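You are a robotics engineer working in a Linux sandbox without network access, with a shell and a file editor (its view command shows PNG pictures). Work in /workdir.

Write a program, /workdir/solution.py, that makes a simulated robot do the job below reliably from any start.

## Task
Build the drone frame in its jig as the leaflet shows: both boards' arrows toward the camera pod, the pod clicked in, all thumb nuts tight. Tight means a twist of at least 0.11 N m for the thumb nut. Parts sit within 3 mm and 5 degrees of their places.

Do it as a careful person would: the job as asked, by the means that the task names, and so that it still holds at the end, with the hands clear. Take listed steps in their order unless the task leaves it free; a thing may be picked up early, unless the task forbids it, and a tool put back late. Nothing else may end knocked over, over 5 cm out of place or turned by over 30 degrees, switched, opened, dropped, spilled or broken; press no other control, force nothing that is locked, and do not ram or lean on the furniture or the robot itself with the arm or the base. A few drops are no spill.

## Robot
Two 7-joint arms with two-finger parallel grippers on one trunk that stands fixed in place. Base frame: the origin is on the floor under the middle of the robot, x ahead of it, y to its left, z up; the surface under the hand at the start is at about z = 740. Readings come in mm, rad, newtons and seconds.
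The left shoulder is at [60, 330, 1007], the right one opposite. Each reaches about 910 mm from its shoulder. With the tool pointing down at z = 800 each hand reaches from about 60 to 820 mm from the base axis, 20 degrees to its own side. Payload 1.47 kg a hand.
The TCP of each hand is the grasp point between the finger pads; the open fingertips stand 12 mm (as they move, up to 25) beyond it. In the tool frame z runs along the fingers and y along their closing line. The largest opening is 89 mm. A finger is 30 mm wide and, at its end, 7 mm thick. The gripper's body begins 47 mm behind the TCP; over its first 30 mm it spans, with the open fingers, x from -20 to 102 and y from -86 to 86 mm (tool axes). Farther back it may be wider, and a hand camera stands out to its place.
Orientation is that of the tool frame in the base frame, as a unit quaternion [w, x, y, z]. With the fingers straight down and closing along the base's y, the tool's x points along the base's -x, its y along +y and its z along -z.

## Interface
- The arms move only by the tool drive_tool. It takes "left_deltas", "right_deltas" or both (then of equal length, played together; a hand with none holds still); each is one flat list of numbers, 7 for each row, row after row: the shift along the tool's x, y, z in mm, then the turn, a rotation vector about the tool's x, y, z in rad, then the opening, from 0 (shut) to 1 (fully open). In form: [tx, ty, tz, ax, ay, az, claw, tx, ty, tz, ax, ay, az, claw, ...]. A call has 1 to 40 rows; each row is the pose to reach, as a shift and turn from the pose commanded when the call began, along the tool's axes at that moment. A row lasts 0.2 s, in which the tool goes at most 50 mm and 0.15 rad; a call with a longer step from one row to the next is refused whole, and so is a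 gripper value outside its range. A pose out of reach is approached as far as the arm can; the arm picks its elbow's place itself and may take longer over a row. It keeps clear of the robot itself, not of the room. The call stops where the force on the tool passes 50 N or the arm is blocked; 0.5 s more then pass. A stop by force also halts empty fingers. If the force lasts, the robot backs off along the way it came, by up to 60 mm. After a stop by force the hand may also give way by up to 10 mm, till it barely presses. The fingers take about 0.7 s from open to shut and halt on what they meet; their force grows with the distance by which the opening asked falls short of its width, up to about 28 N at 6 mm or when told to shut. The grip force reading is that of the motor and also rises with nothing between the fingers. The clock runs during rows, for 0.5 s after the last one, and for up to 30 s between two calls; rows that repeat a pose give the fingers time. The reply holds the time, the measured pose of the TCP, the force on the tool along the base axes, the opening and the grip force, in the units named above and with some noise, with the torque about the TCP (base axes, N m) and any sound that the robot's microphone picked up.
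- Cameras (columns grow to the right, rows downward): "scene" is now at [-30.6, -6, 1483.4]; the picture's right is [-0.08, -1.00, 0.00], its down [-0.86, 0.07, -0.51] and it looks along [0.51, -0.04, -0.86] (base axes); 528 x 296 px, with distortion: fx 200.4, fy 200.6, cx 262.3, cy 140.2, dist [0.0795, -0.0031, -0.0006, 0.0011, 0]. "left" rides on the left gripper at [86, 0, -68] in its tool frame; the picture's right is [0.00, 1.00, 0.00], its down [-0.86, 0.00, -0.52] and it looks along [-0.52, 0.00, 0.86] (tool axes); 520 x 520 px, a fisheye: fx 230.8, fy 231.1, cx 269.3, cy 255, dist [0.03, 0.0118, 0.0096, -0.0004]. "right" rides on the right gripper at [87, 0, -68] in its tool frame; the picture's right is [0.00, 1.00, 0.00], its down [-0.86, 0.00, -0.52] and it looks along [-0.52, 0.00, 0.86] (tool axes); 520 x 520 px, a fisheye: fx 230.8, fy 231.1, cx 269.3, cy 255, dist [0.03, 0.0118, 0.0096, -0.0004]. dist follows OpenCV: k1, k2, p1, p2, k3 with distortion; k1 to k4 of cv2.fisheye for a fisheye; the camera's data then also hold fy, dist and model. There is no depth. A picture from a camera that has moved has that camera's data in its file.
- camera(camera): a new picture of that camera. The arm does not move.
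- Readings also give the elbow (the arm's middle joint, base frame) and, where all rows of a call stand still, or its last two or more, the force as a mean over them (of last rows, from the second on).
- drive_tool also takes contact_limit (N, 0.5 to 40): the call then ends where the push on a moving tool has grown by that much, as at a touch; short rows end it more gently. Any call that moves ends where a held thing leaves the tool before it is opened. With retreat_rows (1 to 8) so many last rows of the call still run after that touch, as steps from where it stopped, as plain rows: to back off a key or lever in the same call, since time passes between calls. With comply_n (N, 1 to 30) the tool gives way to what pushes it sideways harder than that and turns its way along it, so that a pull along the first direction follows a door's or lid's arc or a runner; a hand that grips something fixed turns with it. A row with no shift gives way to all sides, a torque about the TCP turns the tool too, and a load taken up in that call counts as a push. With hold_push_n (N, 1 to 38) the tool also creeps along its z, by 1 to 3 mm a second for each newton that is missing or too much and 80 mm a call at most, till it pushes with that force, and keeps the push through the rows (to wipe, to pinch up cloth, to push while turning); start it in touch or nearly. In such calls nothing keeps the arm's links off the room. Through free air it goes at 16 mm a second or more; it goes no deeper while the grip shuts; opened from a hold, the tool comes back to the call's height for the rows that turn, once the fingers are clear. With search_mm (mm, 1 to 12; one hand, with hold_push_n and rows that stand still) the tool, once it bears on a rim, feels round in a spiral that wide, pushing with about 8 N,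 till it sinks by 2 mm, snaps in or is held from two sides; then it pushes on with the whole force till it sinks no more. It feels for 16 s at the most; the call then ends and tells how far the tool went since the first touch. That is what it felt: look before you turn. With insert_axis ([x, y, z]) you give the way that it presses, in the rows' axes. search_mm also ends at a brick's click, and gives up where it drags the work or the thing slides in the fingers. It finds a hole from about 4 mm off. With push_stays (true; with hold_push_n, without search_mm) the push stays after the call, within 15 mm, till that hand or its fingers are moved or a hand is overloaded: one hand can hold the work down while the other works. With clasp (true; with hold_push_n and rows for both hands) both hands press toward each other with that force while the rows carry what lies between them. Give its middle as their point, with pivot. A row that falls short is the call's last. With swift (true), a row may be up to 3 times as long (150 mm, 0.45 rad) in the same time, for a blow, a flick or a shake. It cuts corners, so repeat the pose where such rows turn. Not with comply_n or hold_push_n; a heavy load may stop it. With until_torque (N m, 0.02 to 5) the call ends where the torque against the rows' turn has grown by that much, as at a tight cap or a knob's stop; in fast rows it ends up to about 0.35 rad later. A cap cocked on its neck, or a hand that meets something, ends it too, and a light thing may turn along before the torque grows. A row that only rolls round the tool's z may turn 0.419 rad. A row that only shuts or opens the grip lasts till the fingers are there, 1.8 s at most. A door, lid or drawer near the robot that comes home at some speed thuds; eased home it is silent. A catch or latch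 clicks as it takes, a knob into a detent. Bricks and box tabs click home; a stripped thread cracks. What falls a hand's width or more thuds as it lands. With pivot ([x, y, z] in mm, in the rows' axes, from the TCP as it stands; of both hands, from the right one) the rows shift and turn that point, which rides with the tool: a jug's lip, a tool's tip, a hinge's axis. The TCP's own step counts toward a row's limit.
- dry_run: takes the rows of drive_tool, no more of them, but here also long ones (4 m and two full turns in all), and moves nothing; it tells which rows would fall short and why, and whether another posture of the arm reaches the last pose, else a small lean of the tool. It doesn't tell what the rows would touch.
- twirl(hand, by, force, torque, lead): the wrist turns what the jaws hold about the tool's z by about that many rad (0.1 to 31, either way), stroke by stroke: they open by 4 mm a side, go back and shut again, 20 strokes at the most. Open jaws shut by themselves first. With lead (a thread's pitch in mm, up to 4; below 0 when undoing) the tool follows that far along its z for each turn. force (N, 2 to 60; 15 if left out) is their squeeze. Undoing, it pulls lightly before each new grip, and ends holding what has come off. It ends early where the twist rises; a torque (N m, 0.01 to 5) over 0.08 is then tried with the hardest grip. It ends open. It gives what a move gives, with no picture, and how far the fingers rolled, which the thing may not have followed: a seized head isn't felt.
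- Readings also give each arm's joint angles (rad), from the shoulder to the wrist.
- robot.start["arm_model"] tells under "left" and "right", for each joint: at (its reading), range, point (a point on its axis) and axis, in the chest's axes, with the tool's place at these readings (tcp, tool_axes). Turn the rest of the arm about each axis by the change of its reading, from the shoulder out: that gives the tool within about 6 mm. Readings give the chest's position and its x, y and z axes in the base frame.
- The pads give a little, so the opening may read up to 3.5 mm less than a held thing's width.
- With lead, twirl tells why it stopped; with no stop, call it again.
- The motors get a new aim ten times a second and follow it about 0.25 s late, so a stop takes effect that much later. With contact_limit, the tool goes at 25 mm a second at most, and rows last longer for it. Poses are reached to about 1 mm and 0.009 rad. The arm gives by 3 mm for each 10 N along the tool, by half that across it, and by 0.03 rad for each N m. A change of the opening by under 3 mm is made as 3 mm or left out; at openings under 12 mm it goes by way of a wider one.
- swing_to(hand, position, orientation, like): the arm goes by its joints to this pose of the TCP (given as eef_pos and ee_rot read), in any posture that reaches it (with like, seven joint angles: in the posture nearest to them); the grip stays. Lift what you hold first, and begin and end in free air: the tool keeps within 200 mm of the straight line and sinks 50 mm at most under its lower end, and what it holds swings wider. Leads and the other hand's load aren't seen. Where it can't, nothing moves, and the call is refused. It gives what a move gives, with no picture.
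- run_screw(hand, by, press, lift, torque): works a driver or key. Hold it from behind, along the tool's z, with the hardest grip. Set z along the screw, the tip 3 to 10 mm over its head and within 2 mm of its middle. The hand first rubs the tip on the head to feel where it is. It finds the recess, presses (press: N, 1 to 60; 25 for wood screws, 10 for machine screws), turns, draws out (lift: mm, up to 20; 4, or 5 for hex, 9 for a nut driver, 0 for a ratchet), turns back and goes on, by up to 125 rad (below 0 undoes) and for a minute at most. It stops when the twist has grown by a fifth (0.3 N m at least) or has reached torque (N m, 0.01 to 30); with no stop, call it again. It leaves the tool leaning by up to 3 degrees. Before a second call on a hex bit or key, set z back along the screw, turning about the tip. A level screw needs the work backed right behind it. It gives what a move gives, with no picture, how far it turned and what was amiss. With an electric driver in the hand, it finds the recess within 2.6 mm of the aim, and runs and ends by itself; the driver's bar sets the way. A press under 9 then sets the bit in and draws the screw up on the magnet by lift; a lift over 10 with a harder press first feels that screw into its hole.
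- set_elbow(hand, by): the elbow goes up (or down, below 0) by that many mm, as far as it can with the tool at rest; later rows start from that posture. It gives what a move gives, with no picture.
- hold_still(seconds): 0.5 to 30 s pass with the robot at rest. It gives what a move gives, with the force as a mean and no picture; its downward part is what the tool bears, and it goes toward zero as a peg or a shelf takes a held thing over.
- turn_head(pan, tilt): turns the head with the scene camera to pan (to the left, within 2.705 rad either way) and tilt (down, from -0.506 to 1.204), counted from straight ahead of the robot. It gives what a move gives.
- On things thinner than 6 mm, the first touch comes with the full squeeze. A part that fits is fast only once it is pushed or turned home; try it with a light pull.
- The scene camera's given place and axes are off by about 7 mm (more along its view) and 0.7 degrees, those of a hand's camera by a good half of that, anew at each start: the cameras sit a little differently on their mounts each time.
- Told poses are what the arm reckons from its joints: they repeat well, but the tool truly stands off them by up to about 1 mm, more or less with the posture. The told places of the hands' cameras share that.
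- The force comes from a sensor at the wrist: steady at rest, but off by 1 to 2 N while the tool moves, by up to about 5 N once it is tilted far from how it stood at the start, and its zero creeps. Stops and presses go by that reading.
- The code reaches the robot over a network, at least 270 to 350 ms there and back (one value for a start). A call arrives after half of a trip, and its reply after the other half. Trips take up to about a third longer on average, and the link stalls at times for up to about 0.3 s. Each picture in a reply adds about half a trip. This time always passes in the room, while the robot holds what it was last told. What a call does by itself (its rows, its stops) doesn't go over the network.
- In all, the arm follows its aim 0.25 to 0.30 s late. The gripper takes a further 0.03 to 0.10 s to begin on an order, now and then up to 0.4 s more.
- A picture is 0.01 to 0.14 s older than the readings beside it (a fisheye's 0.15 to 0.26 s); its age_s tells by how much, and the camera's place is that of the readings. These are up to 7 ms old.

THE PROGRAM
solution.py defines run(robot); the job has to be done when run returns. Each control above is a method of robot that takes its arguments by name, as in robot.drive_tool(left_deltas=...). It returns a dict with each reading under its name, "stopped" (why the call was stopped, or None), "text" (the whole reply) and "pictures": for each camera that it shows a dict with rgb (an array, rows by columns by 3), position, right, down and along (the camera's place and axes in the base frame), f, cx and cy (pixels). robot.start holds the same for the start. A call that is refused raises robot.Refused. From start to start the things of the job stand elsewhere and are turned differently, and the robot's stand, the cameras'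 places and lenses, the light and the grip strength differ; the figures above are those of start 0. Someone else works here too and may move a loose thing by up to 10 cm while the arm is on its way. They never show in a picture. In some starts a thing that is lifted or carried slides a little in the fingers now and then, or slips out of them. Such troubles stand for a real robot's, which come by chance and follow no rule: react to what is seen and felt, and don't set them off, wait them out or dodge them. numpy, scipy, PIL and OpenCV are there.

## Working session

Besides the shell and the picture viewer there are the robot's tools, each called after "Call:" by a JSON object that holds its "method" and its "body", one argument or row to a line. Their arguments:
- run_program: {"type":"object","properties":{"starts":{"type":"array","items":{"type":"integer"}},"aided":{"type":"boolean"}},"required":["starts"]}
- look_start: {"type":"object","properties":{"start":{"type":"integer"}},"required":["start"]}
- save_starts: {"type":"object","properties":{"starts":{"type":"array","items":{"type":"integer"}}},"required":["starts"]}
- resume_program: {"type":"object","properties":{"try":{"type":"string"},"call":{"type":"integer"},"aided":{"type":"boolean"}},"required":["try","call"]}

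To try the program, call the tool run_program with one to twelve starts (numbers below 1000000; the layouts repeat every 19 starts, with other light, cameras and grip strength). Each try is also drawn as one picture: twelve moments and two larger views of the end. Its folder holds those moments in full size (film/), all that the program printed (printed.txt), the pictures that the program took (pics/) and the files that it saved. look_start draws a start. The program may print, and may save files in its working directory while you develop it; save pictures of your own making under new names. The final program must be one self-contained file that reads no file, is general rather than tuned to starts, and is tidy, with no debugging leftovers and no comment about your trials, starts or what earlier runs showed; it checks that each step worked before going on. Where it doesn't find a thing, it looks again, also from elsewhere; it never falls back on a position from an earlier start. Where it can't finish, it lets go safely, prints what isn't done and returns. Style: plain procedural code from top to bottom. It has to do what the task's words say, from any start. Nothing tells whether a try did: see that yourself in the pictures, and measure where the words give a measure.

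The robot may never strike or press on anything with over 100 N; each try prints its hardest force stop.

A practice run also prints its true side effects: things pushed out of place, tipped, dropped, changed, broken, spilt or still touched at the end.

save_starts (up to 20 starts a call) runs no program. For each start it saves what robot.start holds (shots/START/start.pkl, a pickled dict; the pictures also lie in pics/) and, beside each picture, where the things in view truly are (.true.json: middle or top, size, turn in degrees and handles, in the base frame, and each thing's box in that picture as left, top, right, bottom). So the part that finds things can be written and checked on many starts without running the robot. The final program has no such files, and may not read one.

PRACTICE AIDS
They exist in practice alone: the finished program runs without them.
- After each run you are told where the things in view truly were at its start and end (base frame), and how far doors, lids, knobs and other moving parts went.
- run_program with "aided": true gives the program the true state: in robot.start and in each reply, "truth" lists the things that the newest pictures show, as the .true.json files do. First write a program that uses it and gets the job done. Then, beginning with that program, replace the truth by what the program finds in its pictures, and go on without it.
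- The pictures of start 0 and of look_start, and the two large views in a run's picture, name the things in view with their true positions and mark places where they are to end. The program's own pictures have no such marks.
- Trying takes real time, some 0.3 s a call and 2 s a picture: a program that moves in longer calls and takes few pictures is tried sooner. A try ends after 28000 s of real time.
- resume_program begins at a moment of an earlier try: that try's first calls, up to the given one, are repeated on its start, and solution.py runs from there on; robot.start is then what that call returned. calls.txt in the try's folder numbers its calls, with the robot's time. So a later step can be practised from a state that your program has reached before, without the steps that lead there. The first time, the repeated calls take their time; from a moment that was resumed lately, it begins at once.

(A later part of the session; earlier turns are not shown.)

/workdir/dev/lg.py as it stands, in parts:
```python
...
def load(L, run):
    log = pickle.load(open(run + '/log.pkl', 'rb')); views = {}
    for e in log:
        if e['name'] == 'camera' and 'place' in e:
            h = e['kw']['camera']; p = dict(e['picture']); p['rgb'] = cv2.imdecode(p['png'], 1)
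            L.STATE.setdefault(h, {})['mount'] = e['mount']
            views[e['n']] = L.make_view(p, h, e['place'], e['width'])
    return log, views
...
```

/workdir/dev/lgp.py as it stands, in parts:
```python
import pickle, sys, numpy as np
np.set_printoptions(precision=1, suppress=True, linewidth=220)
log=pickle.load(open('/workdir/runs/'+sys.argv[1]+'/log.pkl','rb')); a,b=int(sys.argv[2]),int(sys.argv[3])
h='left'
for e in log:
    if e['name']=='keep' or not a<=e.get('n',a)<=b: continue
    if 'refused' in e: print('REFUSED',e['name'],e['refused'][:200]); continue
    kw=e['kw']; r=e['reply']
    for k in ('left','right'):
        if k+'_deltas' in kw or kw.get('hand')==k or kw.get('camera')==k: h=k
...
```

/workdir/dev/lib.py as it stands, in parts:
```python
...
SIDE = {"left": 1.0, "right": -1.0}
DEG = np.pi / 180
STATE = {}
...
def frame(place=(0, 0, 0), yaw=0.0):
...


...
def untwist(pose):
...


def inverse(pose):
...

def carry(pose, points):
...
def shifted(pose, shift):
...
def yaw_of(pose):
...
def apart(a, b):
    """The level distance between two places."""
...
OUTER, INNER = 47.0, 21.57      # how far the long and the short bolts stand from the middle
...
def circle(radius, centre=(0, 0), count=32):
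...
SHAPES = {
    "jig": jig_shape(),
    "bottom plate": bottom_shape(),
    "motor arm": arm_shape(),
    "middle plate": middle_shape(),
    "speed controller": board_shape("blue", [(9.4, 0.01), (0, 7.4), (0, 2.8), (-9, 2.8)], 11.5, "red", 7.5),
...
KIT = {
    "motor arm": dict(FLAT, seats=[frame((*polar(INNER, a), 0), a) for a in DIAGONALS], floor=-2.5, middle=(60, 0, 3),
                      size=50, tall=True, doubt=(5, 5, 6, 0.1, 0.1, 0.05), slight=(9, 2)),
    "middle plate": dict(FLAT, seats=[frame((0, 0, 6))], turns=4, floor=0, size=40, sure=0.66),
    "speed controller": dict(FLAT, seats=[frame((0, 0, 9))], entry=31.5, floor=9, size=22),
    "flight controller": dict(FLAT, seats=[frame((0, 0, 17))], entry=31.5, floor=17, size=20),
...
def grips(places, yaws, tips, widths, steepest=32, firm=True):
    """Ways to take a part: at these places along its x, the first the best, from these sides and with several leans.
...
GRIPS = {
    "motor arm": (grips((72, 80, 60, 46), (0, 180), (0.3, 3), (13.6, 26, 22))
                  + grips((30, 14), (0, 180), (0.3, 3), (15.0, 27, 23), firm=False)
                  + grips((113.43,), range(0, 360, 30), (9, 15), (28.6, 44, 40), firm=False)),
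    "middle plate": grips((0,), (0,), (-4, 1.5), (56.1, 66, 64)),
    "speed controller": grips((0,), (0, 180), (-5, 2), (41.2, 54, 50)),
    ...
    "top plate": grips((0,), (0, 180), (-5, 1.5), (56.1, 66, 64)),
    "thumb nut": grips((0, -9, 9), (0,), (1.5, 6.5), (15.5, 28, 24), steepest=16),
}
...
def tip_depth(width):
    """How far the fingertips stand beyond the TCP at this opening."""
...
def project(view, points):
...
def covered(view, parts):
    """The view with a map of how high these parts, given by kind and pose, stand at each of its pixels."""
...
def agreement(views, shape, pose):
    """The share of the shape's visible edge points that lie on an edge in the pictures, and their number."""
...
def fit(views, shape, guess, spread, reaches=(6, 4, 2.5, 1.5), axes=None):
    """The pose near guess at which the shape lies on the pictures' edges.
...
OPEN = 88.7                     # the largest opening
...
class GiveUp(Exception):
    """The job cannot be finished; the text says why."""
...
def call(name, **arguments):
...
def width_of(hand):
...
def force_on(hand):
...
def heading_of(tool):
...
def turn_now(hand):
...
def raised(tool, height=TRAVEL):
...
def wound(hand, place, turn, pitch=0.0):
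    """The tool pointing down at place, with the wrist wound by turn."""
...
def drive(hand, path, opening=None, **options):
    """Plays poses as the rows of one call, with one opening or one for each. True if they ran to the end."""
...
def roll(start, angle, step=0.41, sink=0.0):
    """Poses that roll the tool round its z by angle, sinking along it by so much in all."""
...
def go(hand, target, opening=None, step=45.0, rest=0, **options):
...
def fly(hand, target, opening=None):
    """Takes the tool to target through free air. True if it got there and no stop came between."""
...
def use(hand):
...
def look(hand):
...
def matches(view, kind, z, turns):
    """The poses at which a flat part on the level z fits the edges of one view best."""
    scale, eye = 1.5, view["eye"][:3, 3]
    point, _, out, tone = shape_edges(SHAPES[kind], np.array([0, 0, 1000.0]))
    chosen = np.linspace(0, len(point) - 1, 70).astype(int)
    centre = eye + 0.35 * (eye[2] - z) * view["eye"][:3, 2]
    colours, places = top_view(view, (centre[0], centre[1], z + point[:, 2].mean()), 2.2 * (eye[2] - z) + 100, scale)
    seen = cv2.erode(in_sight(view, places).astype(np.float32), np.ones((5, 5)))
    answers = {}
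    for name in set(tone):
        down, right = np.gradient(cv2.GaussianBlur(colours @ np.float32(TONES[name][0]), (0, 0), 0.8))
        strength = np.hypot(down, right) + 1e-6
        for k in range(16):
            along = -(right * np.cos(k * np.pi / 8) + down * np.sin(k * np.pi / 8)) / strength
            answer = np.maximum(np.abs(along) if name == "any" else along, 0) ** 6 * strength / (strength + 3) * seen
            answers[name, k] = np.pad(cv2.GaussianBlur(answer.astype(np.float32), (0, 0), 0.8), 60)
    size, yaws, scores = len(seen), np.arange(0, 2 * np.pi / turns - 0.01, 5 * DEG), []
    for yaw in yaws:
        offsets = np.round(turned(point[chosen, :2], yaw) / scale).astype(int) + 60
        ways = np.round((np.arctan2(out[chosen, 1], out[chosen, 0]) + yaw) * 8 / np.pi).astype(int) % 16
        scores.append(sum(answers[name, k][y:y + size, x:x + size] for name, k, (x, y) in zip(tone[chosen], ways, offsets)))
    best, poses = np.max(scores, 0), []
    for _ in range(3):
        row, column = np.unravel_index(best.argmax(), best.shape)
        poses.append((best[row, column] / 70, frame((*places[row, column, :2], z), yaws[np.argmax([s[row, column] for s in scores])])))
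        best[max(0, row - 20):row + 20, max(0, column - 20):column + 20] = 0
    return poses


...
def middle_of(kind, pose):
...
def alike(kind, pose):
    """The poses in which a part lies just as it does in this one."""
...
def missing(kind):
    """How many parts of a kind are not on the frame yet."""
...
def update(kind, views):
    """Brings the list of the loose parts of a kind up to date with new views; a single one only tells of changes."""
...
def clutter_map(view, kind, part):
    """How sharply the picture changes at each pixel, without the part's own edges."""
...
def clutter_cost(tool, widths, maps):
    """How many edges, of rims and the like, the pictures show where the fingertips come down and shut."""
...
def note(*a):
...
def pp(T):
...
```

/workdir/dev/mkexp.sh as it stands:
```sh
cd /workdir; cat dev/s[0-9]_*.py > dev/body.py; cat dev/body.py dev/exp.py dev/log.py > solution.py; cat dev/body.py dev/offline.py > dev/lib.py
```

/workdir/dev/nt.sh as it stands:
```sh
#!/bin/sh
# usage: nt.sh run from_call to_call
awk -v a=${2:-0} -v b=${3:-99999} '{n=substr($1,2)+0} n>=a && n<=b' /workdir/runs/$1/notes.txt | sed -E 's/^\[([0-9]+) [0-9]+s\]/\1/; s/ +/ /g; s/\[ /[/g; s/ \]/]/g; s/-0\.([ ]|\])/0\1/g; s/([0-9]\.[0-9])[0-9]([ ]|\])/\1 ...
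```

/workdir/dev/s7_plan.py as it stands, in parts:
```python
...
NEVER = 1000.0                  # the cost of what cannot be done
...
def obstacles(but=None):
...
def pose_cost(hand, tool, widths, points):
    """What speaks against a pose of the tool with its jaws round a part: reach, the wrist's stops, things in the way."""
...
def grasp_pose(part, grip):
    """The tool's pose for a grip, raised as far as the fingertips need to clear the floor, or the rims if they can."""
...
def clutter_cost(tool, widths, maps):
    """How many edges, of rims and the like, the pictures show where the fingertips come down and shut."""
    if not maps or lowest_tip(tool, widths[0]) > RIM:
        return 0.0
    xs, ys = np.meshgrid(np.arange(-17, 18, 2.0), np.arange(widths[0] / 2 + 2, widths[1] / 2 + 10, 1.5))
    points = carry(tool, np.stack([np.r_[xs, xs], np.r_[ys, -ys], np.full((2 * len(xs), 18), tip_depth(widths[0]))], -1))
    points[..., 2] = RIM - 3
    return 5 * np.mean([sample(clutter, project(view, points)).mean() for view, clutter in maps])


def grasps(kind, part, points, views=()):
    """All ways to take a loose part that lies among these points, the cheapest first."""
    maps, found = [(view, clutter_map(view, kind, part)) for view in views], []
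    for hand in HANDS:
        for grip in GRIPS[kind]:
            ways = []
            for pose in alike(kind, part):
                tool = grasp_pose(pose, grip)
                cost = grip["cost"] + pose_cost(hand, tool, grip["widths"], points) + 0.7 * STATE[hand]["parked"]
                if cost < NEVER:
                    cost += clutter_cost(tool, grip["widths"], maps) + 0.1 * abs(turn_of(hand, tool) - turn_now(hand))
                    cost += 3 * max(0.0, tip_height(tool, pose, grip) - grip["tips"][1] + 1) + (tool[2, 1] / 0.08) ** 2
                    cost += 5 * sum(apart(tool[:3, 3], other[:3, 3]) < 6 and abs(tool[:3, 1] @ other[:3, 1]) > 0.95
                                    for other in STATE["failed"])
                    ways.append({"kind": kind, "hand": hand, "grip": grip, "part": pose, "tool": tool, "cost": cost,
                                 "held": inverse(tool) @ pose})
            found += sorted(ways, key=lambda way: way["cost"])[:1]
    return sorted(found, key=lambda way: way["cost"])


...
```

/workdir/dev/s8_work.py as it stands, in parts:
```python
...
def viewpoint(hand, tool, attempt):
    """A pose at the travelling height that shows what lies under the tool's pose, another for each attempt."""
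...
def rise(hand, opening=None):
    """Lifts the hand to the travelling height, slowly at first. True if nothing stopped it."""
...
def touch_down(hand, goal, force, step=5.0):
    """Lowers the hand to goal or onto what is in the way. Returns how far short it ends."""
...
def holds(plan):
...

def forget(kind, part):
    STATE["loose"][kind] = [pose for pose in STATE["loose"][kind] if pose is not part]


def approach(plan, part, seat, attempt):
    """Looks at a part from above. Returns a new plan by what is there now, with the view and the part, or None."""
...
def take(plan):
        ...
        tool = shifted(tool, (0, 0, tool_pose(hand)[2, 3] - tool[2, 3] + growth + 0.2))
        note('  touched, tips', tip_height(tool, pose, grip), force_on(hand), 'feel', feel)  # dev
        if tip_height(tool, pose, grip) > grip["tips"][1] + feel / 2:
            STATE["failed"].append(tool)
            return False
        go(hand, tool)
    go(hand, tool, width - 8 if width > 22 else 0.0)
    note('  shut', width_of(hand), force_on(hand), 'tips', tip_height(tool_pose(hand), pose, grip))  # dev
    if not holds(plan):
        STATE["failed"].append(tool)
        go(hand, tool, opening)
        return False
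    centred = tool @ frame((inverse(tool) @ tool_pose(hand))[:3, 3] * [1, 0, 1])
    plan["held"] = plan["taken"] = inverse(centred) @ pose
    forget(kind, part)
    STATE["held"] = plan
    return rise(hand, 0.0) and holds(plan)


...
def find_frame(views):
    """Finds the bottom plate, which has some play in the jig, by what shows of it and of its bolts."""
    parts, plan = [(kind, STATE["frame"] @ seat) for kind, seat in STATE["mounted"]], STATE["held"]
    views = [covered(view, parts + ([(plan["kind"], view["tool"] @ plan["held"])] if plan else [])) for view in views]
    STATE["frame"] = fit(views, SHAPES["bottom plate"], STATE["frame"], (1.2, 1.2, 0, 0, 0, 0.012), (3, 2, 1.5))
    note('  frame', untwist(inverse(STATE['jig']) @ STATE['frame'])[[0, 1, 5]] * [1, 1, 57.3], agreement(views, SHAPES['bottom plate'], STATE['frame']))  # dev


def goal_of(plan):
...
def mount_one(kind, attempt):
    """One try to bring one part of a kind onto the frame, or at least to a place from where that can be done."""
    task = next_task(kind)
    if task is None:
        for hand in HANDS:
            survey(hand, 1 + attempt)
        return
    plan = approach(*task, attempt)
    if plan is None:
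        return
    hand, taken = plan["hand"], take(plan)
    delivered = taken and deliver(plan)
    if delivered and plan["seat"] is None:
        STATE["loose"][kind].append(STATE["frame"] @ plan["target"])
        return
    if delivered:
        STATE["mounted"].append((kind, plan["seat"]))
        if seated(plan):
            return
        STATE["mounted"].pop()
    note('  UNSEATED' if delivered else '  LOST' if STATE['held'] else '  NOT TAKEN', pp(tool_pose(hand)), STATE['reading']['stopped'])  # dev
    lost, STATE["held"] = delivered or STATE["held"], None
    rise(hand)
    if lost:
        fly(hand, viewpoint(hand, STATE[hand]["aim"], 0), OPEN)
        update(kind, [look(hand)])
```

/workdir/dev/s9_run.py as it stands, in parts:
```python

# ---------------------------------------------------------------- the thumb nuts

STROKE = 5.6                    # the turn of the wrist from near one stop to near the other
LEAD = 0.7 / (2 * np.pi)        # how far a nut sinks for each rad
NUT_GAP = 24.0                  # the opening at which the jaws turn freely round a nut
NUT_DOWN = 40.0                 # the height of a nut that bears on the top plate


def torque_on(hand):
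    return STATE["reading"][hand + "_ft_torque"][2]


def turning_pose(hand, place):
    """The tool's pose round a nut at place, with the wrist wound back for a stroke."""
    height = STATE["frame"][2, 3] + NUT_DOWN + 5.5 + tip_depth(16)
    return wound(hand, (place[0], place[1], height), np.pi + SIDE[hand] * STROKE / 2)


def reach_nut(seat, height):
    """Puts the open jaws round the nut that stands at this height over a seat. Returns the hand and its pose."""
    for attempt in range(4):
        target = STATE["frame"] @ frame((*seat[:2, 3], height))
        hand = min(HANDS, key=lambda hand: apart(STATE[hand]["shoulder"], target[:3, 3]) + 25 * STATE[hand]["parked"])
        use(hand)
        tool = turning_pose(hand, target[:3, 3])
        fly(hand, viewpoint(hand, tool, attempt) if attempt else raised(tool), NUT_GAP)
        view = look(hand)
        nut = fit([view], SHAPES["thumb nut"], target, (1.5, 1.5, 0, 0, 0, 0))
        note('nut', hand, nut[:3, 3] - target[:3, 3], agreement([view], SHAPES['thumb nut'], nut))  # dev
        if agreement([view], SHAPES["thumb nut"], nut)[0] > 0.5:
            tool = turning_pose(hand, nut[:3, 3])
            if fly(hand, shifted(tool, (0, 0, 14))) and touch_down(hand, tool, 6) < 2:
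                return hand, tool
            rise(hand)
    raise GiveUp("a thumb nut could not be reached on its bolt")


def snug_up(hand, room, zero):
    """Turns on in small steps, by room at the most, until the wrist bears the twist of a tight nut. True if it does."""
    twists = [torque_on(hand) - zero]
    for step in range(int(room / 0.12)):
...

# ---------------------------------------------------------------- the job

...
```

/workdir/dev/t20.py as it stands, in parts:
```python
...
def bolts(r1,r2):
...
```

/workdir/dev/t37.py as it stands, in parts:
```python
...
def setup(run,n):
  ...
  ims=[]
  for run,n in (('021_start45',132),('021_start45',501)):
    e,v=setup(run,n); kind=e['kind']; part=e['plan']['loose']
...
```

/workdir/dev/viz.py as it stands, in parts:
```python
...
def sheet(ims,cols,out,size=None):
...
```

View /workdir/tmp/a.png

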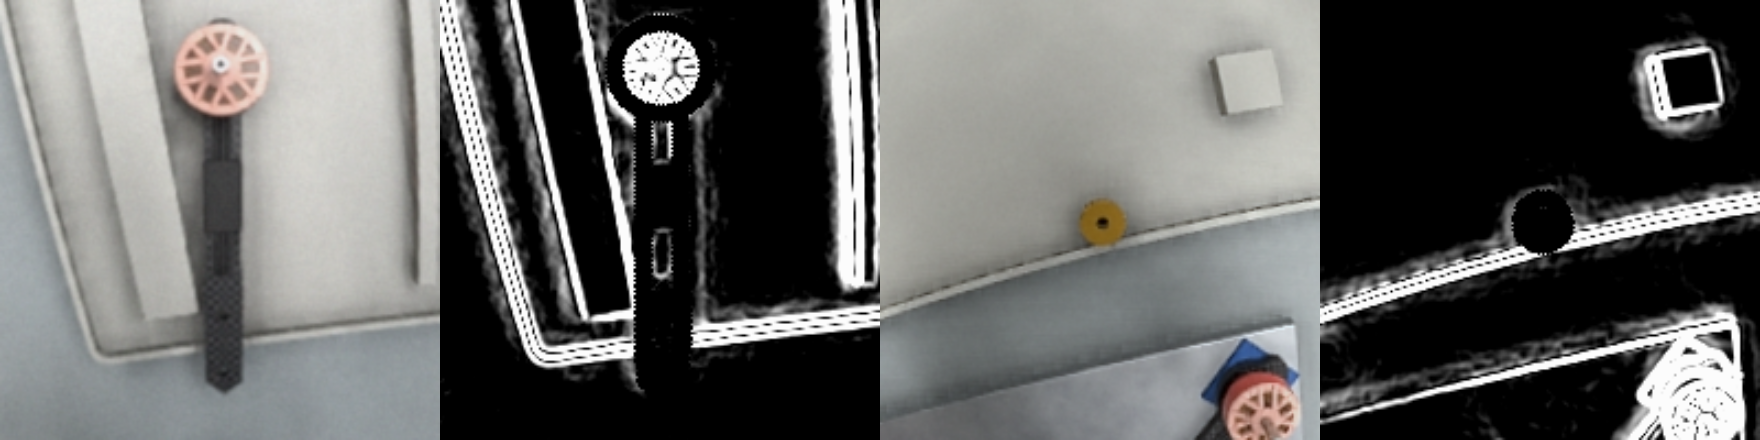

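```bash
cd /workdir && grep -l "LOST\|lost" runs/*/notes.txt runs/*/printed.txt 2>/dev/null; grep -h "LOST\|lost" runs/01[789]*/notes.txt runs/02*/notes.txt runs/01[5-9]*/printed.txt | cut -c1-220; for r in 017_start48 019_start38; do echo == $r; python3 - <<E
import pickle,numpy as np
log=pickle.load(open('runs/$r/log.pkl','rb'))
prev=None
for e in log:
    r=e.get('reply')
    if r and (r.get('heard') and 'snap' not in str(r['heard']) or (r.get('stopped') and ('left the' in r['stopped'] or 'held' in r['stopped'] and 'two sides' not in r['stopped']))):
        print(e['n'],e['stack'][1:5],r['t'],r.get('heard'),r['stopped'],r['left_eef_pos'],r['right_eef_pos'],r['left_gripper_width'],r['right_gripper_width'])
E
done
```

```text
runs/019_start38/notes.txt
runs/013_start0/printed.txt
runs/017_start48/printed.txt
[179 318s]   LOST (409.1 1.6 864.7 | 86.2 t0.2) stopped in row 15 (left hand): the held thing left the tool; the commanded pose is now the measured one
[66 129s]   lost stopped in row 5 (left hand): the held thing left the tool; the commanded pose is now the measured one
== 017_start48
66 ['drive', 'rise', 'take', 'mount_one'] 129.2 None stopped in row 5 (left hand): the held thing left the tool; the commanded pose is now the measured one [697.8, 374.3, 864.4] [389.5, -500.0, 966.2] 0.0 88.9
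== 019_start38
179 ['drive', '<genexpr>', 'fly', 'line_up'] 317.7 None stopped in row 15 (left hand): the held thing left the tool; the commanded pose is now the measured one [409.1, 1.6, 864.7] [390.0, -500.5, 967.4] 0.0 88.8
```

```bash
cd /workdir && python3 dev/lgp.py 017_start48 62 67 | cut -c1-200;  python3 dev/lgp.py 019_start38 174 180 | cut -c1-200; grep -n "lost" -B6 -A8 runs/017_start48/printed.txt | cut -c1-200; grep -n "lost" -B3 runs/013_start0/printed.txt | cut -c1-200 | head; sh dev/nt.sh 019_start38 170 235 120
```

```text
63 124s l go/take/mount_one 1  [698.2 374.6 809.9] F [0.4 0.3 0.1] Mz -0.02 w 25.5 g 0.0 J [ 0.5  0.8 -0.7  1.5  0.7  0.9 -0.4]  
64 126s l go/touch_down/take 7 {'contact_limit': 6} [697.8 374.3 779.1] F [ 0.2 -0.1  0.3] Mz -0.01 w 25.5 g 0.1 J [ 0.5  0.9 -0.7  1.6  0.7  0.9 -0.4]  
65 127s l go/take/mount_one 1  [697.9 374.2 779.4] F [ 0.  -0.2  0.2] Mz -0.01 w 13.6 g 27.9 J [ 0.5  0.9 -0.7  1.6  0.7  0.9 -0.4]  
66 129s l rise/take/mount_one 5  [697.8 374.3 864.4] F [ 0.4  0.3 -0.4] Mz -0.02 w 0.0 g 22.5 J [ 0.5  0.8 -0.8  1.5  0.6  1.  -0.3]  stopped in row 5 (left hand): the held thing left the tool; the co
67 131s l rise/mount_one/build 3  [697.8 374.7 880.8] F [0.2 0.3 0.1] Mz -0.02 w 0.0 g 23.0 J [ 0.5  0.7 -0.8  1.5  0.6  1.  -0.3]  
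175 308s l go/take/mount_one 1  [257.7   0.7 792.2] F [0.3 0.5 0.1] Mz 0.01 w 66.0 g 0.0 J [ 1.6  0.1 -0.5  2.6  0.1  0.5 -2.2]  
176 310s l go/touch_down/take 7 {'contact_limit': 6} [258.2   0.3 761.6] F [0.1 0.5 0.1] Mz 0.02 w 66.0 g 0.0 J [ 1.5  0.2 -0.5  2.6  0.2  0.4 -2.2]  
177 312s l go/take/mount_one 1  [258.1   0.2 762. ] F [0.6 0.5 0.1] Mz 0.01 w 56.0 g 27.2 J [ 1.5  0.2 -0.5  2.6  0.2  0.4 -2.2]  
178 314s l rise/take/mount_one 6  [258.5   0.2 865.3] F [ 0.8  0.3 -0.3] Mz 0.02 w 56.0 g 27.0 J [ 1.6 -0.2 -0.6  2.5 -0.1  0.8 -2. ]  
179 318s l <genexpr>/fly/line_up 17  [409.1   1.6 864.7] F [ 0.2  0.8 -0.1] Mz 0.02 w 0.0 g 21.2 J [ 1.1  0.2 -0.4  2.2  0.1  0.8  2.2]  stopped in row 15 (left hand): the held thing left the tool; th
180 319s l rise/mount_one/build 3  [409.    2.3 880.7] F [0.2 0.6 0. ] Mz 0.01 w 0.0 g 21.5 J [ 1.1  0.1 -0.4  2.1  0.1  0.9  2.2]  
REFUSED drive_tool leave out or mend insert_axis
2-[28 41s] survey right {'speed co': ['(517.9 -110.2 753.7 | 90.0 t0.0)'], 'flight c': ['(518.0 -191.6 753.8 | 90.0 t0.0)'], 'camera p': ['(446.4 -227.3 742.1 | -159.6 t0.0)'], 'spacer': ['(770.4 -103
3-[44 80s] calibrate left [ 0.91 -0.17  2.5 ] [-1.    4.86 -3.71] (629.0 100.6 752.2 | 90.0 t0.0) 1.0 600
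4-[56 95s] survey left {'motor ar': ['(792.3 387.7 739.1 | 78.7 t0.0)', '(628.5 367.4 753.5 | 5.4 t0.0)', '(830.0 335.6 753.3 | -158.8 t0.0)', '(623.1 425.2 753.7 | 5.3 t0.0)'], 'middle p': ['(552.3 3
5-[59 117s] take motor arm left (628.5 367.4 753.5 | 5.4 t0.0) x 72 yaw 180 lean -6 cost 4.37 
6-[62 122s]   seen (628.7 367.4 753.2 | 5.2 t0.0) 0.75 239 0.95
7-[65 127s]   shut 13.6 [ 0.  -0.2  0.2] tips 0.13
8:[66 129s]   lost stopped in row 5 (left hand): the held thing left the tool; the commanded pose is now the measured one
9-[73 145s] take motor arm left (631.5 362.1 753.4 | 8.0 t0.0) x 72 yaw 180 lean -6 cost 3.09 
10-[76 149s]   seen (632.6 362.4 754.0 | 8.0 t0.0) 0.95 239 0.81
11-[79 155s]   shut 13.6 [0.  0.5 0. ] tips -0.19
12-[83 161s]   frame (628.9 100.6 752.3 | 90.0 t0.0) [-0.6   0.31  0.06] (np.float64(0.9479166666666666), 96) (np.float64(0.2619047619047619), 84)
13-[83 161s]   in hand [-1.81 -0.07  5.51  0.01  5.98  0.28] 0.75 g 28.1
14-[86 165s]   in hand [-0.26 -0.09  0.46 -0.3  -0.18  0.09] 0.71 g 27.8
15-[88 170s]   down [0.93 0.57 2.07] [1.1 0.7 2.7] 
16-[92 175s]   seated [-0.42  0.56  2.94  0.18 -0.05  0.1 ] (np.float64(0.7666666666666667), 240)
128-  File "solution.py", line 629, in run
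129-    held = pick1(h, 'thumb nut', frame(p, -90 * DEG), tool_at((0, 0, 2 + tip_depth(16)), 0), 28, -90, spread=(3, 3, 1, 0, 0, 0))
130-  File "solution.py", line 573, in pick1
131:    if width_of(h) < 3: raise SystemError('lost')
132-                        ^^^^^^^^^^^^^^^^^^^^^^^^^
133:SystemError: lost
171 take middle plate left (258.1 0.3 739.9 | 0.0 t0.0) x 0 yaw 0 lean 0 cost 4.3 
174 seen (258.2 0.3 739.2 | -0.2 t0.0) 0.8 284 0.81
177 shut 56.0 [0.6 0.5 0.1] tips 1.27
179 LOST (409.1 1.6 864.7 | 86.2 t0.2) stopped in row 15 (left hand): the held thing left the tool; the commanded pose i
186 take middle plate left (352.8 -2.9 753.8 | 172.6 t7.5) x 0 yaw 0 lean 0 cost 7.4 
189 seen (353.0 -2.7 754.9 | 172.7 t7.6) 0.8 284 0.88
192 shut 56.0 [-0.1 0.5 0.1] tips -2.22
196 in hand [-0.4 0.3 0.0 -0.0 0.0 0.3] 0.8 g 27.2
196 frame [1.9 -0.2 -0.2] (0.7 127)
197 redirected rest (257.5 0.0 762.1 | -179.6 t0.1)
200 in hand [-0.4 0.3 0.0 -0.0 -0.0 0.3] 0.8 g 27.4
200 frame [1.2 -0.1 -0.1] (0.6 3)
207 take middle plate left (258.0 -0.6 739.9 | 0.1 t0.0) x 0 yaw 0 lean 0 cost 3.4 
210 seen (257.3 -0.0 739.3 | 0.1 t0.0) 0.8 284 0.83
213 shut 56.0 [0.3 0.2 -0.1] tips 1.25
217 in hand [-0.5 0.3 -0.0 -0.1 0.2 0.5] 0.8 g 27.5
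217 frame [0.7 -0.2 -0.1] (0.8 298)
220 in hand [-0.4 0.2 -0.0 -0.1 0.2 0.5] 0.8 g 27.2
222 down [0.0 -0.0 0.1] [0.5 0.4 -0.3] 
226 frame [0.7 0.0 -0.3] (0.7 413)
226 seated [0.5 0.1 -0.6 0.1 0.1 -0.0] (0.7 284)
229 take speed controller left (317.8 -210.3 753.7 | 90.0 t0.0) x 0 yaw 180 lean 6 cost 11.6 
232 seen (318.4 -210.0 753.1 | 90.0 t0.0) 0.9 203 0.98
235 shut 41.2 [0.3 0.3 0.3] tips -4.96
```

```bash
cd /workdir && python3 - <<'E'
def sub(f,old,new):
    s=open(f).read(); assert s.count(old)==1,(f,old,s.count(old)); open(f,'w').write(s.replace(old,new))
f='dev/s7_plan.py'
sub(f,'''    xs, ys = np.meshgrid(np.arange(-17, 18, 2.0), np.arange(widths[0] / 2 + 2, widths[1] / 2 + 10, 1.5))
    points = carry(tool, np.stack([np.r_[xs, xs], np.r_[ys, -ys], np.full((2 * len(xs), 18), tip_depth(widths[0]))], -1))
''','''    xs, ys = np.meshgrid(np.arange(-15, 16, 2.0), np.arange(widths[0] / 2 - 0.5, widths[1] / 2 + 10, 1.5))
    points = carry(tool, np.stack([np.r_[xs, xs], np.r_[ys, -ys], np.full_like(np.r_[xs, xs], tip_depth(widths[0]))], -1))
''')
sub(f,'''                    cost += 5 * sum(apart(tool[:3, 3], other[:3, 3]) < 6 and abs(tool[:3, 1] @ other[:3, 1]) > 0.95
                                    for other in STATE["failed"])
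''','''                    cost += sum(np.interp(apart(tool[:3, 3], other[:3, 3]), (5, 8, 50, 60), (5, 2.5, 2.5, 0))
                                for other in STATE["failed"] if abs(tool[:3, 1] @ other[:3, 1]) > 0.9)
''')
f='dev/s8_work.py'
sub(f,'''    if not holds(plan):
        STATE["failed"].append(tool)
        go(hand, tool, opening)
''','''    if not holds(plan) or width_of(hand) > width + 1.2 + 0.3 * len(STATE["failed"]):
        STATE["failed"].append(tool)
        go(hand, tool, opening)
''')
sub(f,'''    forget(kind, part)
    STATE["held"] = plan
''','''    forget(kind, part)
    STATE.update(held=plan, failed=[])
''')
sub(f,'''    """Finds the bottom plate, which has some play in the jig, by what shows of it and of its bolts."""
    parts, plan = [(kind, STATE["frame"] @ seat) for kind, seat in STATE["mounted"]], STATE["held"]
    views = [covered(view, parts + ([(plan["kind"], view["tool"] @ plan["held"])] if plan else [])) for view in views]
    STATE["frame"] = fit(views, SHAPES["bottom plate"], STATE["frame"], (1.2, 1.2, 0, 0, 0, 0.012), (3, 2, 1.5))
    note('  frame', untwist(inverse(STATE['jig']) @ STATE['frame'])[[0, 1, 5]] * [1, 1, 57.3], agreement(views, SHAPES['bottom plate'], STATE['frame']))  # dev
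''','''    """Finds the frame, which has some play in the jig, by its bottom plate and bolts or else by its top plate."""
    plate, seat, reaches = "bottom plate", frame(), (3, 2, 1.5)
    if not missing("top plate"):
        plate, seat, reaches = "top plate", KIT["top plate"]["seats"][0], (6, 4, 2.5, 1.5)
    parts, plan = [(kind, STATE["frame"] @ pose) for kind, pose in STATE["mounted"] if kind != plate], STATE["held"]
    views = [covered(view, parts + ([(plan["kind"], view["tool"] @ plan["held"])] if plan else [])) for view in views]
    STATE["frame"] = fit(views, SHAPES[plate], STATE["frame"] @ seat, (1.2, 1.2, 0, 0, 0, 0.012), reaches) @ inverse(seat)
    STATE["finder"] = views[0]["hand"]
    note('  frame', untwist(inverse(STATE['jig']) @ STATE['frame'])[[0, 1, 5]] * [1, 1, 57.3], agreement(views, SHAPES[plate], STATE['frame'] @ seat))  # dev
''')
sub(f,'''    plan = approach(*task, attempt)
    if plan is None:
        return
''','''    hand = task[0]["hand"]
    if hand != STATE["finder"] and task[0]["seat"] is not None:
        use(hand)
        fly(hand, raised(goal_of(task[0])), OPEN)
        find_frame([look(hand)])
    plan = approach(*task, attempt)
    if plan is None:
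        return
''')
s=open('dev/s9_run.py').read()
i=s.index('# ---------------------------------------------------------------- the job')
new='''

# ---------------------------------------------------------------- the thumb nuts

STROKE = 5.6                    # the turn of the wrist from near one stop to near the other
LEAD = 0.7 / (2 * np.pi)        # how far a nut sinks for each rad
THREAD = 35.0                   # the turn that takes a nut down to a hair above the top plate
NUT_GAP = 24.0                  # the opening at which the jaws turn freely round a nut
CROSSWISE = (0, 2, 1, 3)


def torque_on(hand):
    return STATE["reading"][hand + "_ft_torque"][2]


def turning_pose(hand, nut, way):
    """The tool's pose round a nut, with the wrist wound back for a stroke that way."""
    return wound(hand, nut[:3, 3] + [0, 0, 2.5 + tip_depth(16)], np.pi + SIDE[hand] * way * STROKE / 2)


def reach_nut(number, way=1):
    """Puts the open jaws round a nut on its bolt. Returns the hand."""
    seat = shifted(KIT["thumb nut"]["seats"][number], (0, 0, -min(STATE["turned"][number], THREAD) * LEAD))
    hand = min(HANDS, key=lambda hand: apart(STATE[hand]["shoulder"], (STATE["frame"] @ seat)[:3, 3]) + 60 * STATE[hand]["parked"])
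    use(hand)
    for attempt in range(4):
        tool = turning_pose(hand, STATE["frame"] @ seat, way)
        fly(hand, viewpoint(hand, tool, attempt) if attempt else raised(tool), NUT_GAP)
        view = look(hand)
        find_frame([view])
        nut = fit([view], SHAPES["thumb nut"], STATE["frame"] @ seat, (1.5, 1.5, 0, 0, 0, 0))
        note('nut', number, hand, nut[:3, 3] - (STATE['frame'] @ seat)[:3, 3], agreement([view], SHAPES['thumb nut'], nut))  # dev
        if agreement([view], SHAPES["thumb nut"], nut)[0] > 0.5:
            tool = turning_pose(hand, nut, way)
            if fly(hand, shifted(tool, (0, 0, 14))) and touch_down(hand, tool, 6) < 2:
                return hand
            rise(hand)
    raise GiveUp("a thumb nut could not be reached on its bolt")


def grip_nut(hand, back):
    """Opens the jaws, winds the wrist back by so much and shuts them on the nut."""
    path = [STATE[hand]["aim"]] + (roll(STATE[hand]["aim"], -back) if back else [])
    drive(hand, path + path[-1:], [NUT_GAP] * len(path) + [0.0])
    if abs(width_of(hand) - 15) > 3:
        raise GiveUp("a thumb nut was lost from its bolt")


def leave_nut(hand):
    go(hand, STATE[hand]["aim"], NUT_GAP)
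    rise(hand)


def turn_nut(number, angle, torque):
    """Turns a nut by angle, stroke by stroke, or until it bears on the plate with that torque. True if it does."""
    way, goal = np.sign(angle), STATE["turned"][number] + angle
    hand, done, resisted = reach_nut(number, way), 0.0, 0
    while way * (goal - STATE["turned"][number]) > 0.1 and resisted < 3:
        grip_nut(hand, way * done)
        stroke, start = way * min(STROKE, abs(goal - STATE["turned"][number])), turn_now(hand)
        free = drive(hand, roll(STATE[hand]["aim"], stroke, sink=stroke * LEAD + (STATE["turned"][number] == 0)), until_torque=torque)
        done = abs(turn_now(hand) - start)
        STATE["turned"][number] += way * done
        resisted = 0 if free else 3 if way > 0 and STATE["turned"][number] > THREAD + 1 else resisted + 1
        if not free: note('  resisted', STATE['turned'][number], torque_on(hand), force_on(hand), STATE['reading']['stopped'])  # dev
    leave_nut(hand)
    return resisted > 0


def tighten_nut(number):
    """Turns a nut on in small steps until the wrist bears the twist of a tight one, with some to spare."""
    hand, twists, done = reach_nut(number), [], 0.0
    zero = np.mean([call("hold_still", seconds=0.5)[hand + "_ft_torque"][2] for _ in range(5)])
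    for stroke in range(4):
        grip_nut(hand, done)
        for done in np.arange(0.12, STROKE, 0.12):
            drive(hand, roll(STATE[hand]["aim"], 0.12))
            twists.append(torque_on(hand) - zero)
            if len(twists) > 3 and np.mean(twists[-4:]) > max(0.14, 0.19 - 0.002 * len(twists)):
                note('  tight', np.round(np.array(twists) * 100).astype(int), 'zero', zero, STATE['heard'])  # dev
                leave_nut(hand)
                return
    note('  not tight', np.round(np.array(twists) * 100).astype(int), 'zero', zero)  # dev
    raise GiveUp("a thumb nut could not be made tight")


def inspect_arm(seat):
    """Looks at the arm on a seat from over its motor. Returns the hand, its grip on the motor, and how far that stands aside."""
    points = obstacles()
    ways = [(grip["cost"] + pose_cost(hand, grasp_pose(STATE["frame"] @ seat, grip), grip["widths"], points) + STATE[hand]["parked"], hand, grip)
            for hand in HANDS for grip in GRIPS["motor arm"] if grip["x"] > 100 and abs(np.sin(grip["yaw"])) < 0.01]
    cost, hand, grip = min(ways, key=lambda way: way[0])
    use(hand)
    if cost >= NEVER or not fly(hand, raised(grasp_pose(STATE["frame"] @ seat, grip)), OPEN):
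        return hand, grip, 0.0
    view = look(hand)
    find_frame([view])
    pivot = STATE["frame"] @ seat @ frame(((OUTER - INNER) / 2, 0, 0))
    pose = fit([view], SHAPES["motor arm"], STATE["frame"] @ seat, (0.6, 0.5, 0, 0, 0, 0.05), (8, 6, 4, 2.5, 1.5), pivot)
    note('arm', round(yaw_of(seat) / DEG), hand, round(grip['yaw'] / DEG), round(grip['lean'] / DEG), cost, carry(inverse(pivot) @ pose, (113.43, 0, 0))[1], agreement([view], SHAPES['motor arm'], pose))  # dev
    return hand, grip, abs(carry(inverse(pivot) @ pose, (113.43, 0, 0))[1]) if agreement([view], SHAPES["motor arm"], pose)[0] > 0.4 else 0.0


def straighten_arm(seat):
    """An arm has play on its bolts: if it stands askew, the jaws shut round its motor where that should be."""
    for _ in range(2):
        hand, grip, offset = inspect_arm(seat)
        if offset < 1.5:
            return
        tool, (width, opening, _) = grasp_pose(STATE["frame"] @ seat, grip), grip["widths"]
        if fly(hand, shifted(tool, (0, 0, 32)), opening) and touch_down(hand, tool, 5) < 3:
            go(hand, tool, width - 4, rest=1)
            note('  shut', width_of(hand), force_on(hand))  # dev
            go(hand, tool, opening)
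        rise(hand)


def tighten_nuts():
    """Runs the nuts down, sets the arms straight while they are free, clamps them lightly, and tightens crosswise."""
    arms, STATE["turned"] = KIT["motor arm"]["seats"], [0.0] * 4
    for number in CROSSWISE:
        if turn_nut(number, THREAD, 0.1) and STATE["turned"][number] < THREAD / 2:
            raise GiveUp("a thumb nut binds before it is down on the plate")
    for attempt in range(3):
        for seat in arms:
            straighten_arm(seat)
        for number in CROSSWISE:
            if not turn_nut(number, 2 * THREAD, 0.06):
                raise GiveUp("a thumb nut does not take hold on its bolt")
        if attempt == 2 or all(inspect_arm(seat)[2] < 3.5 + 0.5 * attempt for seat in arms):
            break
        for number in CROSSWISE:
            turn_nut(number, -3.0, 0.4)
    for number in CROSSWISE:
        tighten_nut(number)


'''
open('dev/s9_run.py','w').write(new+s[i:])
E
sh dev/mkexp.sh; cd dev;  OMP_NUM_THREADS=1 OPENBLAS_NUM_THREADS=1 python3 t37.py; python3 lgp.py 021_start46 455 473 | cut -c1-175
```

```text
left 113.43 270 0 168 3.6 3.0
left 113.43 270 -6 167 3.9 2.9
left 113.43 270 6 168 4.0 3.0
left 113.43 150 0 48 4.4 4.2
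left 113.43 180 0 78 4.5 4.4
left 113.43 300 0 -162 4.5 4.0
left 113.43 330 0 -132 4.6 4.2
left 113.43 150 -6 48 4.7 4.2
right -9 0 0 -165 3.5 2.4
right 9 0 0 165 3.6 2.5
right 0 0 0 165 3.7 3.7
right -9 0 -6 -165 3.9 2.4
right -9 0 6 -165 3.9 2.4
right 9 0 6 165 4.0 2.4
right 9 0 -6 165 4.0 2.4
right 0 0 6 165 4.1 3.7
455 775s r <genexpr>/fly/reach_nut 3  [498.6  15.9 835.8] F [-0.1  0.  -0.3] Mz 0.02 w 23.9 g 0.2 J [-0.   0.6  0.8  1.8 -0.5  0.9 -2.5]  
456 777s r go/touch_down/reach_nut 4 {'contact_limit': 6} [498.6  16.  821.8] F [ 0.2  0.  -0.3] Mz 0.03 w 23.9 g 0.1 J [-0.   0.6  0.8  1.8 -0.5  0.9 -2.4]  
458 780s r turn_nut/tighten_nuts/build 2  [498.8  16.  822. ] F [ 0.5  0.  -0.4] Mz 0.02 w 15.2 g 27.5 J [-0.   0.6  0.8  1.8 -0.5  0.9 -2.4]  
459 784s r turn_nut/tighten_nuts/build 14 {'until_torque': 0.06} [498.9  16.3 821.4] F [-1.2  2.4  1.5] Mz 0.0 w 14.8 g 27.7 J [ 0.9  0.5 -0.2  1.9  0.1  0.8  2.7]  
460 789s r turn_nut/tighten_nuts/build 16  [498.8  15.5 822.6] F [-0.3  0.6 -0.3] Mz 0.03 w 15.2 g 27.8 J [-0.   0.6  0.8  1.8 -0.5  0.9 -2.5]  
461 792s r turn_nut/tighten_nuts/build 14 {'until_torque': 0.06} [499.1  15.7 822.1] F [-0.9  0.7 -0.7] Mz 0.01 w 14.8 g 27.8 J [ 0.9  0.5 -0.2  1.9  0.1  0.8  2.7]  
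462 797s r turn_nut/tighten_nuts/build 16  [499.1  15.6 822.5] F [ 1.1 -0.1 -0.3] Mz 0.01 w 15.2 g 28.2 J [-0.   0.6  0.8  1.8 -0.6  0.9 -2.4]  
463 802s r turn_nut/tighten_nuts/build 14 {'until_torque': 0.06} [498.9  15.4 821.9] F [-1.3  0.9 -0.2] Mz 0.03 w 14.8 g 27.6 J [ 0.9  0.5 -0.2  1.9  0.1  0.8  2.7]  
464 807s r turn_nut/tighten_nuts/build 16  [498.5  15.7 822.6] F [ 0.2 -0.1  0.2] Mz 0.04 w 15.2 g 27.8 J [-0.   0.6  0.8  1.8 -0.5  0.9 -2.5]  
465 810s r turn_nut/tighten_nuts/build 14 {'until_torque': 0.06} [498.9  15.6 821.9] F [-1.   1.1 -0.3] Mz 0.0 w 14.8 g 28.5 J [ 0.9  0.5 -0.2  1.9  0.1  0.8  2.7]  
466 815s r turn_nut/tighten_nuts/build 16  [498.6  16.1 822.5] F [-0.2  0.  -0.7] Mz 0.03 w 15.2 g 27.9 J [-0.   0.6  0.8  1.8 -0.5  0.9 -2.4]  
467 819s r turn_nut/tighten_nuts/build 14 {'until_torque': 0.06} [499.1  15.5 822.1] F [-0.5  0.2 -0.5] Mz 0.01 w 14.8 g 28.0 J [ 0.9  0.5 -0.2  1.9  0.1  0.8  2.7]  
468 824s r turn_nut/tighten_nuts/build 16  [498.7  15.8 822.8] F [-0.3  0.  -0.6] Mz 0.04 w 15.2 g 28.3 J [-0.   0.6  0.8  1.8 -0.5  0.9 -2.5]  
469 828s r turn_nut/tighten_nuts/build 14 {'until_torque': 0.06} [499.3  15.8 821.9] F [ 1.5  2.1 -0.9] Mz 0.04 w 14.8 g 27.5 J [ 0.9  0.5 -0.2  1.9  0.1  0.8  2.7]  
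470 833s r turn_nut/tighten_nuts/build 16  [498.4  15.6 822.1] F [-0.6  0.1 -0.4] Mz 0.04 w 15.2 g 28.4 J [-0.   0.6  0.8  1.8 -0.5  0.9 -2.4]  
471 837s r turn_nut/tighten_nuts/build 14 {'until_torque': 0.06} [498.2  15.9 821.6] F [-1.4 -0.2  0.1] Mz -0.04 w 14.4 g 27.9 J [ 0.7  0.5 -0.1  1.9  0.   0.8  1.9]  stopped 
472 838s r go/turn_nut/tighten_nuts 1  [498.1  17.2 821.6] F [-0.2 -0.1 -0.6] Mz 0.02 w 23.9 g 0.1 J [ 0.7  0.5 -0.1  1.8  0.   0.8  1.9]  
473 840s r rise/turn_nut/tighten_nuts 4  [498.1  17.  864.9] F [ 0.   0.2 -0.5] Mz 0.02 w 23.9 g 0.1 J [ 0.7  0.4 -0.1  1.8  0.   0.9  1.9]  
```

```bash
cd /workdir/dev && export OMP_NUM_THREADS=1 OPENBLAS_NUM_THREADS=1 && cat > t38.py <<'E'
from t37 import *
e,v=setup('021_start45',501); kind=e['kind']; part=e['plan']['loose']
c=L.clutter_map(v,kind,part); maps=[(v,c)]; pts=L.obstacles(part)
print(lg.pp(part), L.STATE['jig'][:3,3])
im=cv2.resize(np.repeat((c*42).astype(np.uint8)[:,:,None],3,2),None,fx=5,fy=5)
for g in L.GRIPS[kind]:
    if g['lean']==0:
        print(g['x'],[ '%d:%.1f/%.1f'%(round(L.heading_of(t)/L.DEG),L.clutter_cost(t,g['widths'],maps),L.pose_cost('right',t,g['widths'],pts)) for t in [L.grasp_pose(p,g) for p in L.alike(kind,part)[::2]]])
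E
python3 t38.py
```

```text
(427.3 -122.6 746.2 | -0.0 t0.0) [479.97  50.08 752.2 ]
0 ['0:3.8/0.0', '30:4.6/1000.0', '60:5.6/0.0', '90:7.2/0.0', '120:5.7/0.0', '150:4.2/0.0', '180:3.8/0.0', '-150:4.6/0.0', '-120:5.6/0.0', '-90:7.2/0.0', '-60:5.7/0.0', '-30:4.2/0.0']
-9 ['0:4.0/0.0', '30:5.8/1000.0', '60:4.5/0.0', '90:3.1/0.0', '120:4.0/0.0', '150:4.9/0.0', '180:3.8/0.0', '-150:2.7/0.0', '-120:7.8/0.0', '-90:8.3/0.0', '-60:8.0/0.0', '-30:2.5/0.0']
9 ['0:3.8/0.0', '30:2.7/1000.0', '60:7.8/0.0', '90:8.3/0.0', '120:8.0/0.0', '150:2.5/0.0', '180:4.0/0.0', '-150:5.8/0.0', '-120:4.5/0.0', '-90:3.1/0.0', '-60:4.0/0.0', '-30:4.9/0.0']
```

```bash
cd /workdir && python3 - <<'E'
def sub(f,old,new):
    s=open(f).read(); assert s.count(old)==1,(f,old,s.count(old)); open(f,'w').write(s.replace(old,new))
sub('dev/s2_shapes.py','grips((0, -9, 9), (0,), (1.5, 6.5)','grips((0, -10.5, 10.5), (0,), (1.5, 6.5)')
f='dev/s9_run.py'
sub(f,'[0, 0, 2.5 + tip_depth(16)]','[0, 0, 4.5 + tip_depth(16)]')
sub(f,'''    """Turns a nut on in small steps until the wrist bears the twist of a tight one, with some to spare."""
''','''    """Turns a nut on in small steps until the wrist bears the twist of a tight one, with some to spare. True if it does."""
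''')
sub(f,'''    for stroke in range(4):
        grip_nut(hand, done)''','''    for _ in range(3):
        grip_nut(hand, done)''')
sub(f,'''max(0.14, 0.19 - 0.002 * len(twists))''','''max(0.125, 0.19 - 0.002 * len(twists))''')
sub(f,'''                leave_nut(hand)
                return
''','''                leave_nut(hand)
                return True
''')
sub(f,'''    raise GiveUp("a thumb nut could not be made tight")
''','''    leave_nut(hand)
    return False
''')
sub(f,'''    for number in CROSSWISE:
        tighten_nut(number)
''','''    if not all([tighten_nut(number) for number in CROSSWISE]):
        raise GiveUp("not all thumb nuts could be made tight")
''')
E
sh dev/mkexp.sh; cd dev;  OMP_NUM_THREADS=1 OPENBLAS_NUM_THREADS=1 python3 t37.py | tail -8; cat t16.py | head -40; python3 -m pyflakes lib.py 2>&1 | head
```

```text
right -10.5 0 0 -165 3.5 2.1
right 10.5 0 0 150 3.6 2.2
right 0 0 0 165 3.7 3.7
right -10.5 0 -6 -165 3.9 2.1
right -10.5 0 6 -165 3.9 2.1
right 10.5 0 6 150 4.0 2.2
right 10.5 0 -6 150 4.0 2.2
right 0 0 6 165 4.1 3.7
import lib as L, data, viz, cv2, numpy as np, sys, time, pickle
from multiprocessing import Pool
class R: pass
def setup(run):
    lay=data.start_of(run)%19
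    r=R(); r.start=pickle.load(open(f'/workdir/shots/{lay}/start.pkl','rb')); L.begin(r)
    vs=[v for v in data.survey(L,run) if 'orbit' not in v['stack']]; L.STATE['frame']=L.STATE['jig']
    for k in L.KIT: L.update(k,[v for v in vs if v['hand']==('left' if 'arm' in k or 'plate' in k else 'right')])
    return vs
def one(run):
    vs=setup(run); s='L%d %s'%(data.start_of(run)%19,[len(v) for v in L.STATE['loose'].values()]); t0=time.time()
    for k in L.KIT:
        s+=' |'
        while L.missing(k) and L.STATE['loose'][k]:
            t=L.next_task(k)
            if t is None: s+=' NONE'; break
            plan,part,seat=t
            lean=abs(np.degrees(plan['grip']['lean']))
            s+=' %s%s%.0f'%(plan['hand'][0].upper(),('/%.0f:'%lean if lean>1 else ''),plan['cost'])+('*' if plan['seat'] is None else '')+('' if plan['grip']['firm'] else 'm')
            L.STATE['loose'][k]=[p for p in L.STATE['loose'][k] if p is not part]; L.STATE['mounted'].append((k,seat))
    return s+' %.0fs'%(time.time()-t0)
if __name__=='__main__':
    print('\n'.join(Pool(2).map(one,data.RUNS)))
python3.13: No module named pyflakes
```

```bash
cd /workdir/dev && export OMP_NUM_THREADS=1 OPENBLAS_NUM_THREADS=1 && cat > t38.py <<'E'
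from t37 import *
e,v=setup('021_start45',501); kind=e['kind']; part=e['plan']['loose']
c=L.clutter_map(v,kind,part); maps=[(v,c)]; pts=L.obstacles(part); ims=[]
p0=L.project(v,L.middle_of(kind,part)).astype(int)
for x,h in ((10.5,-90),(-10.5,-165),(0,180)):
    g=[g for g in L.GRIPS[kind] if g['lean']==0 and g['x']==x][0]; widths=g['widths']
    tool=L.grasp_pose(L.frame(part[:3,3],h*L.DEG),g); print(L.clutter_cost(tool,widths,maps))
    xs, ys = np.meshgrid(np.arange(-15, 16, 2.0), np.arange(widths[0] / 2 - 0.5, widths[1] / 2 + 10, 1.5))
    points = L.carry(tool, np.stack([np.r_[xs, xs], np.r_[ys, -ys], np.full_like(np.r_[xs, xs], L.tip_depth(widths[0]))], -1)); points[..., 2] = L.RIM - 3
    im=np.clip(v['rgb'],0,255).astype(np.uint8)[:,:,::-1].copy(); im[...,0]=np.maximum(im[...,0]*.7,c*42)
    im=cv2.resize(im,None,fx=5,fy=5,interpolation=cv2.INTER_CUBIC)
    for q in L.project(v,points).reshape(-1,2): cv2.circle(im,tuple(np.round((q+.5)*5).astype(int)),1,(0,0,255),-1)
    ims.append(im[p0[1]*5-230:p0[1]*5+230,p0[0]*5-230:p0[0]*5+230])
viz.sheet(ims,3,'/workdir/tmp/a.png'); print(v['eye'][:3,3])
E
python3 t38.py
```

```text
2.1522431
2.1232464
3.8338923
[ 420.29 -150.72  932.48]
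```

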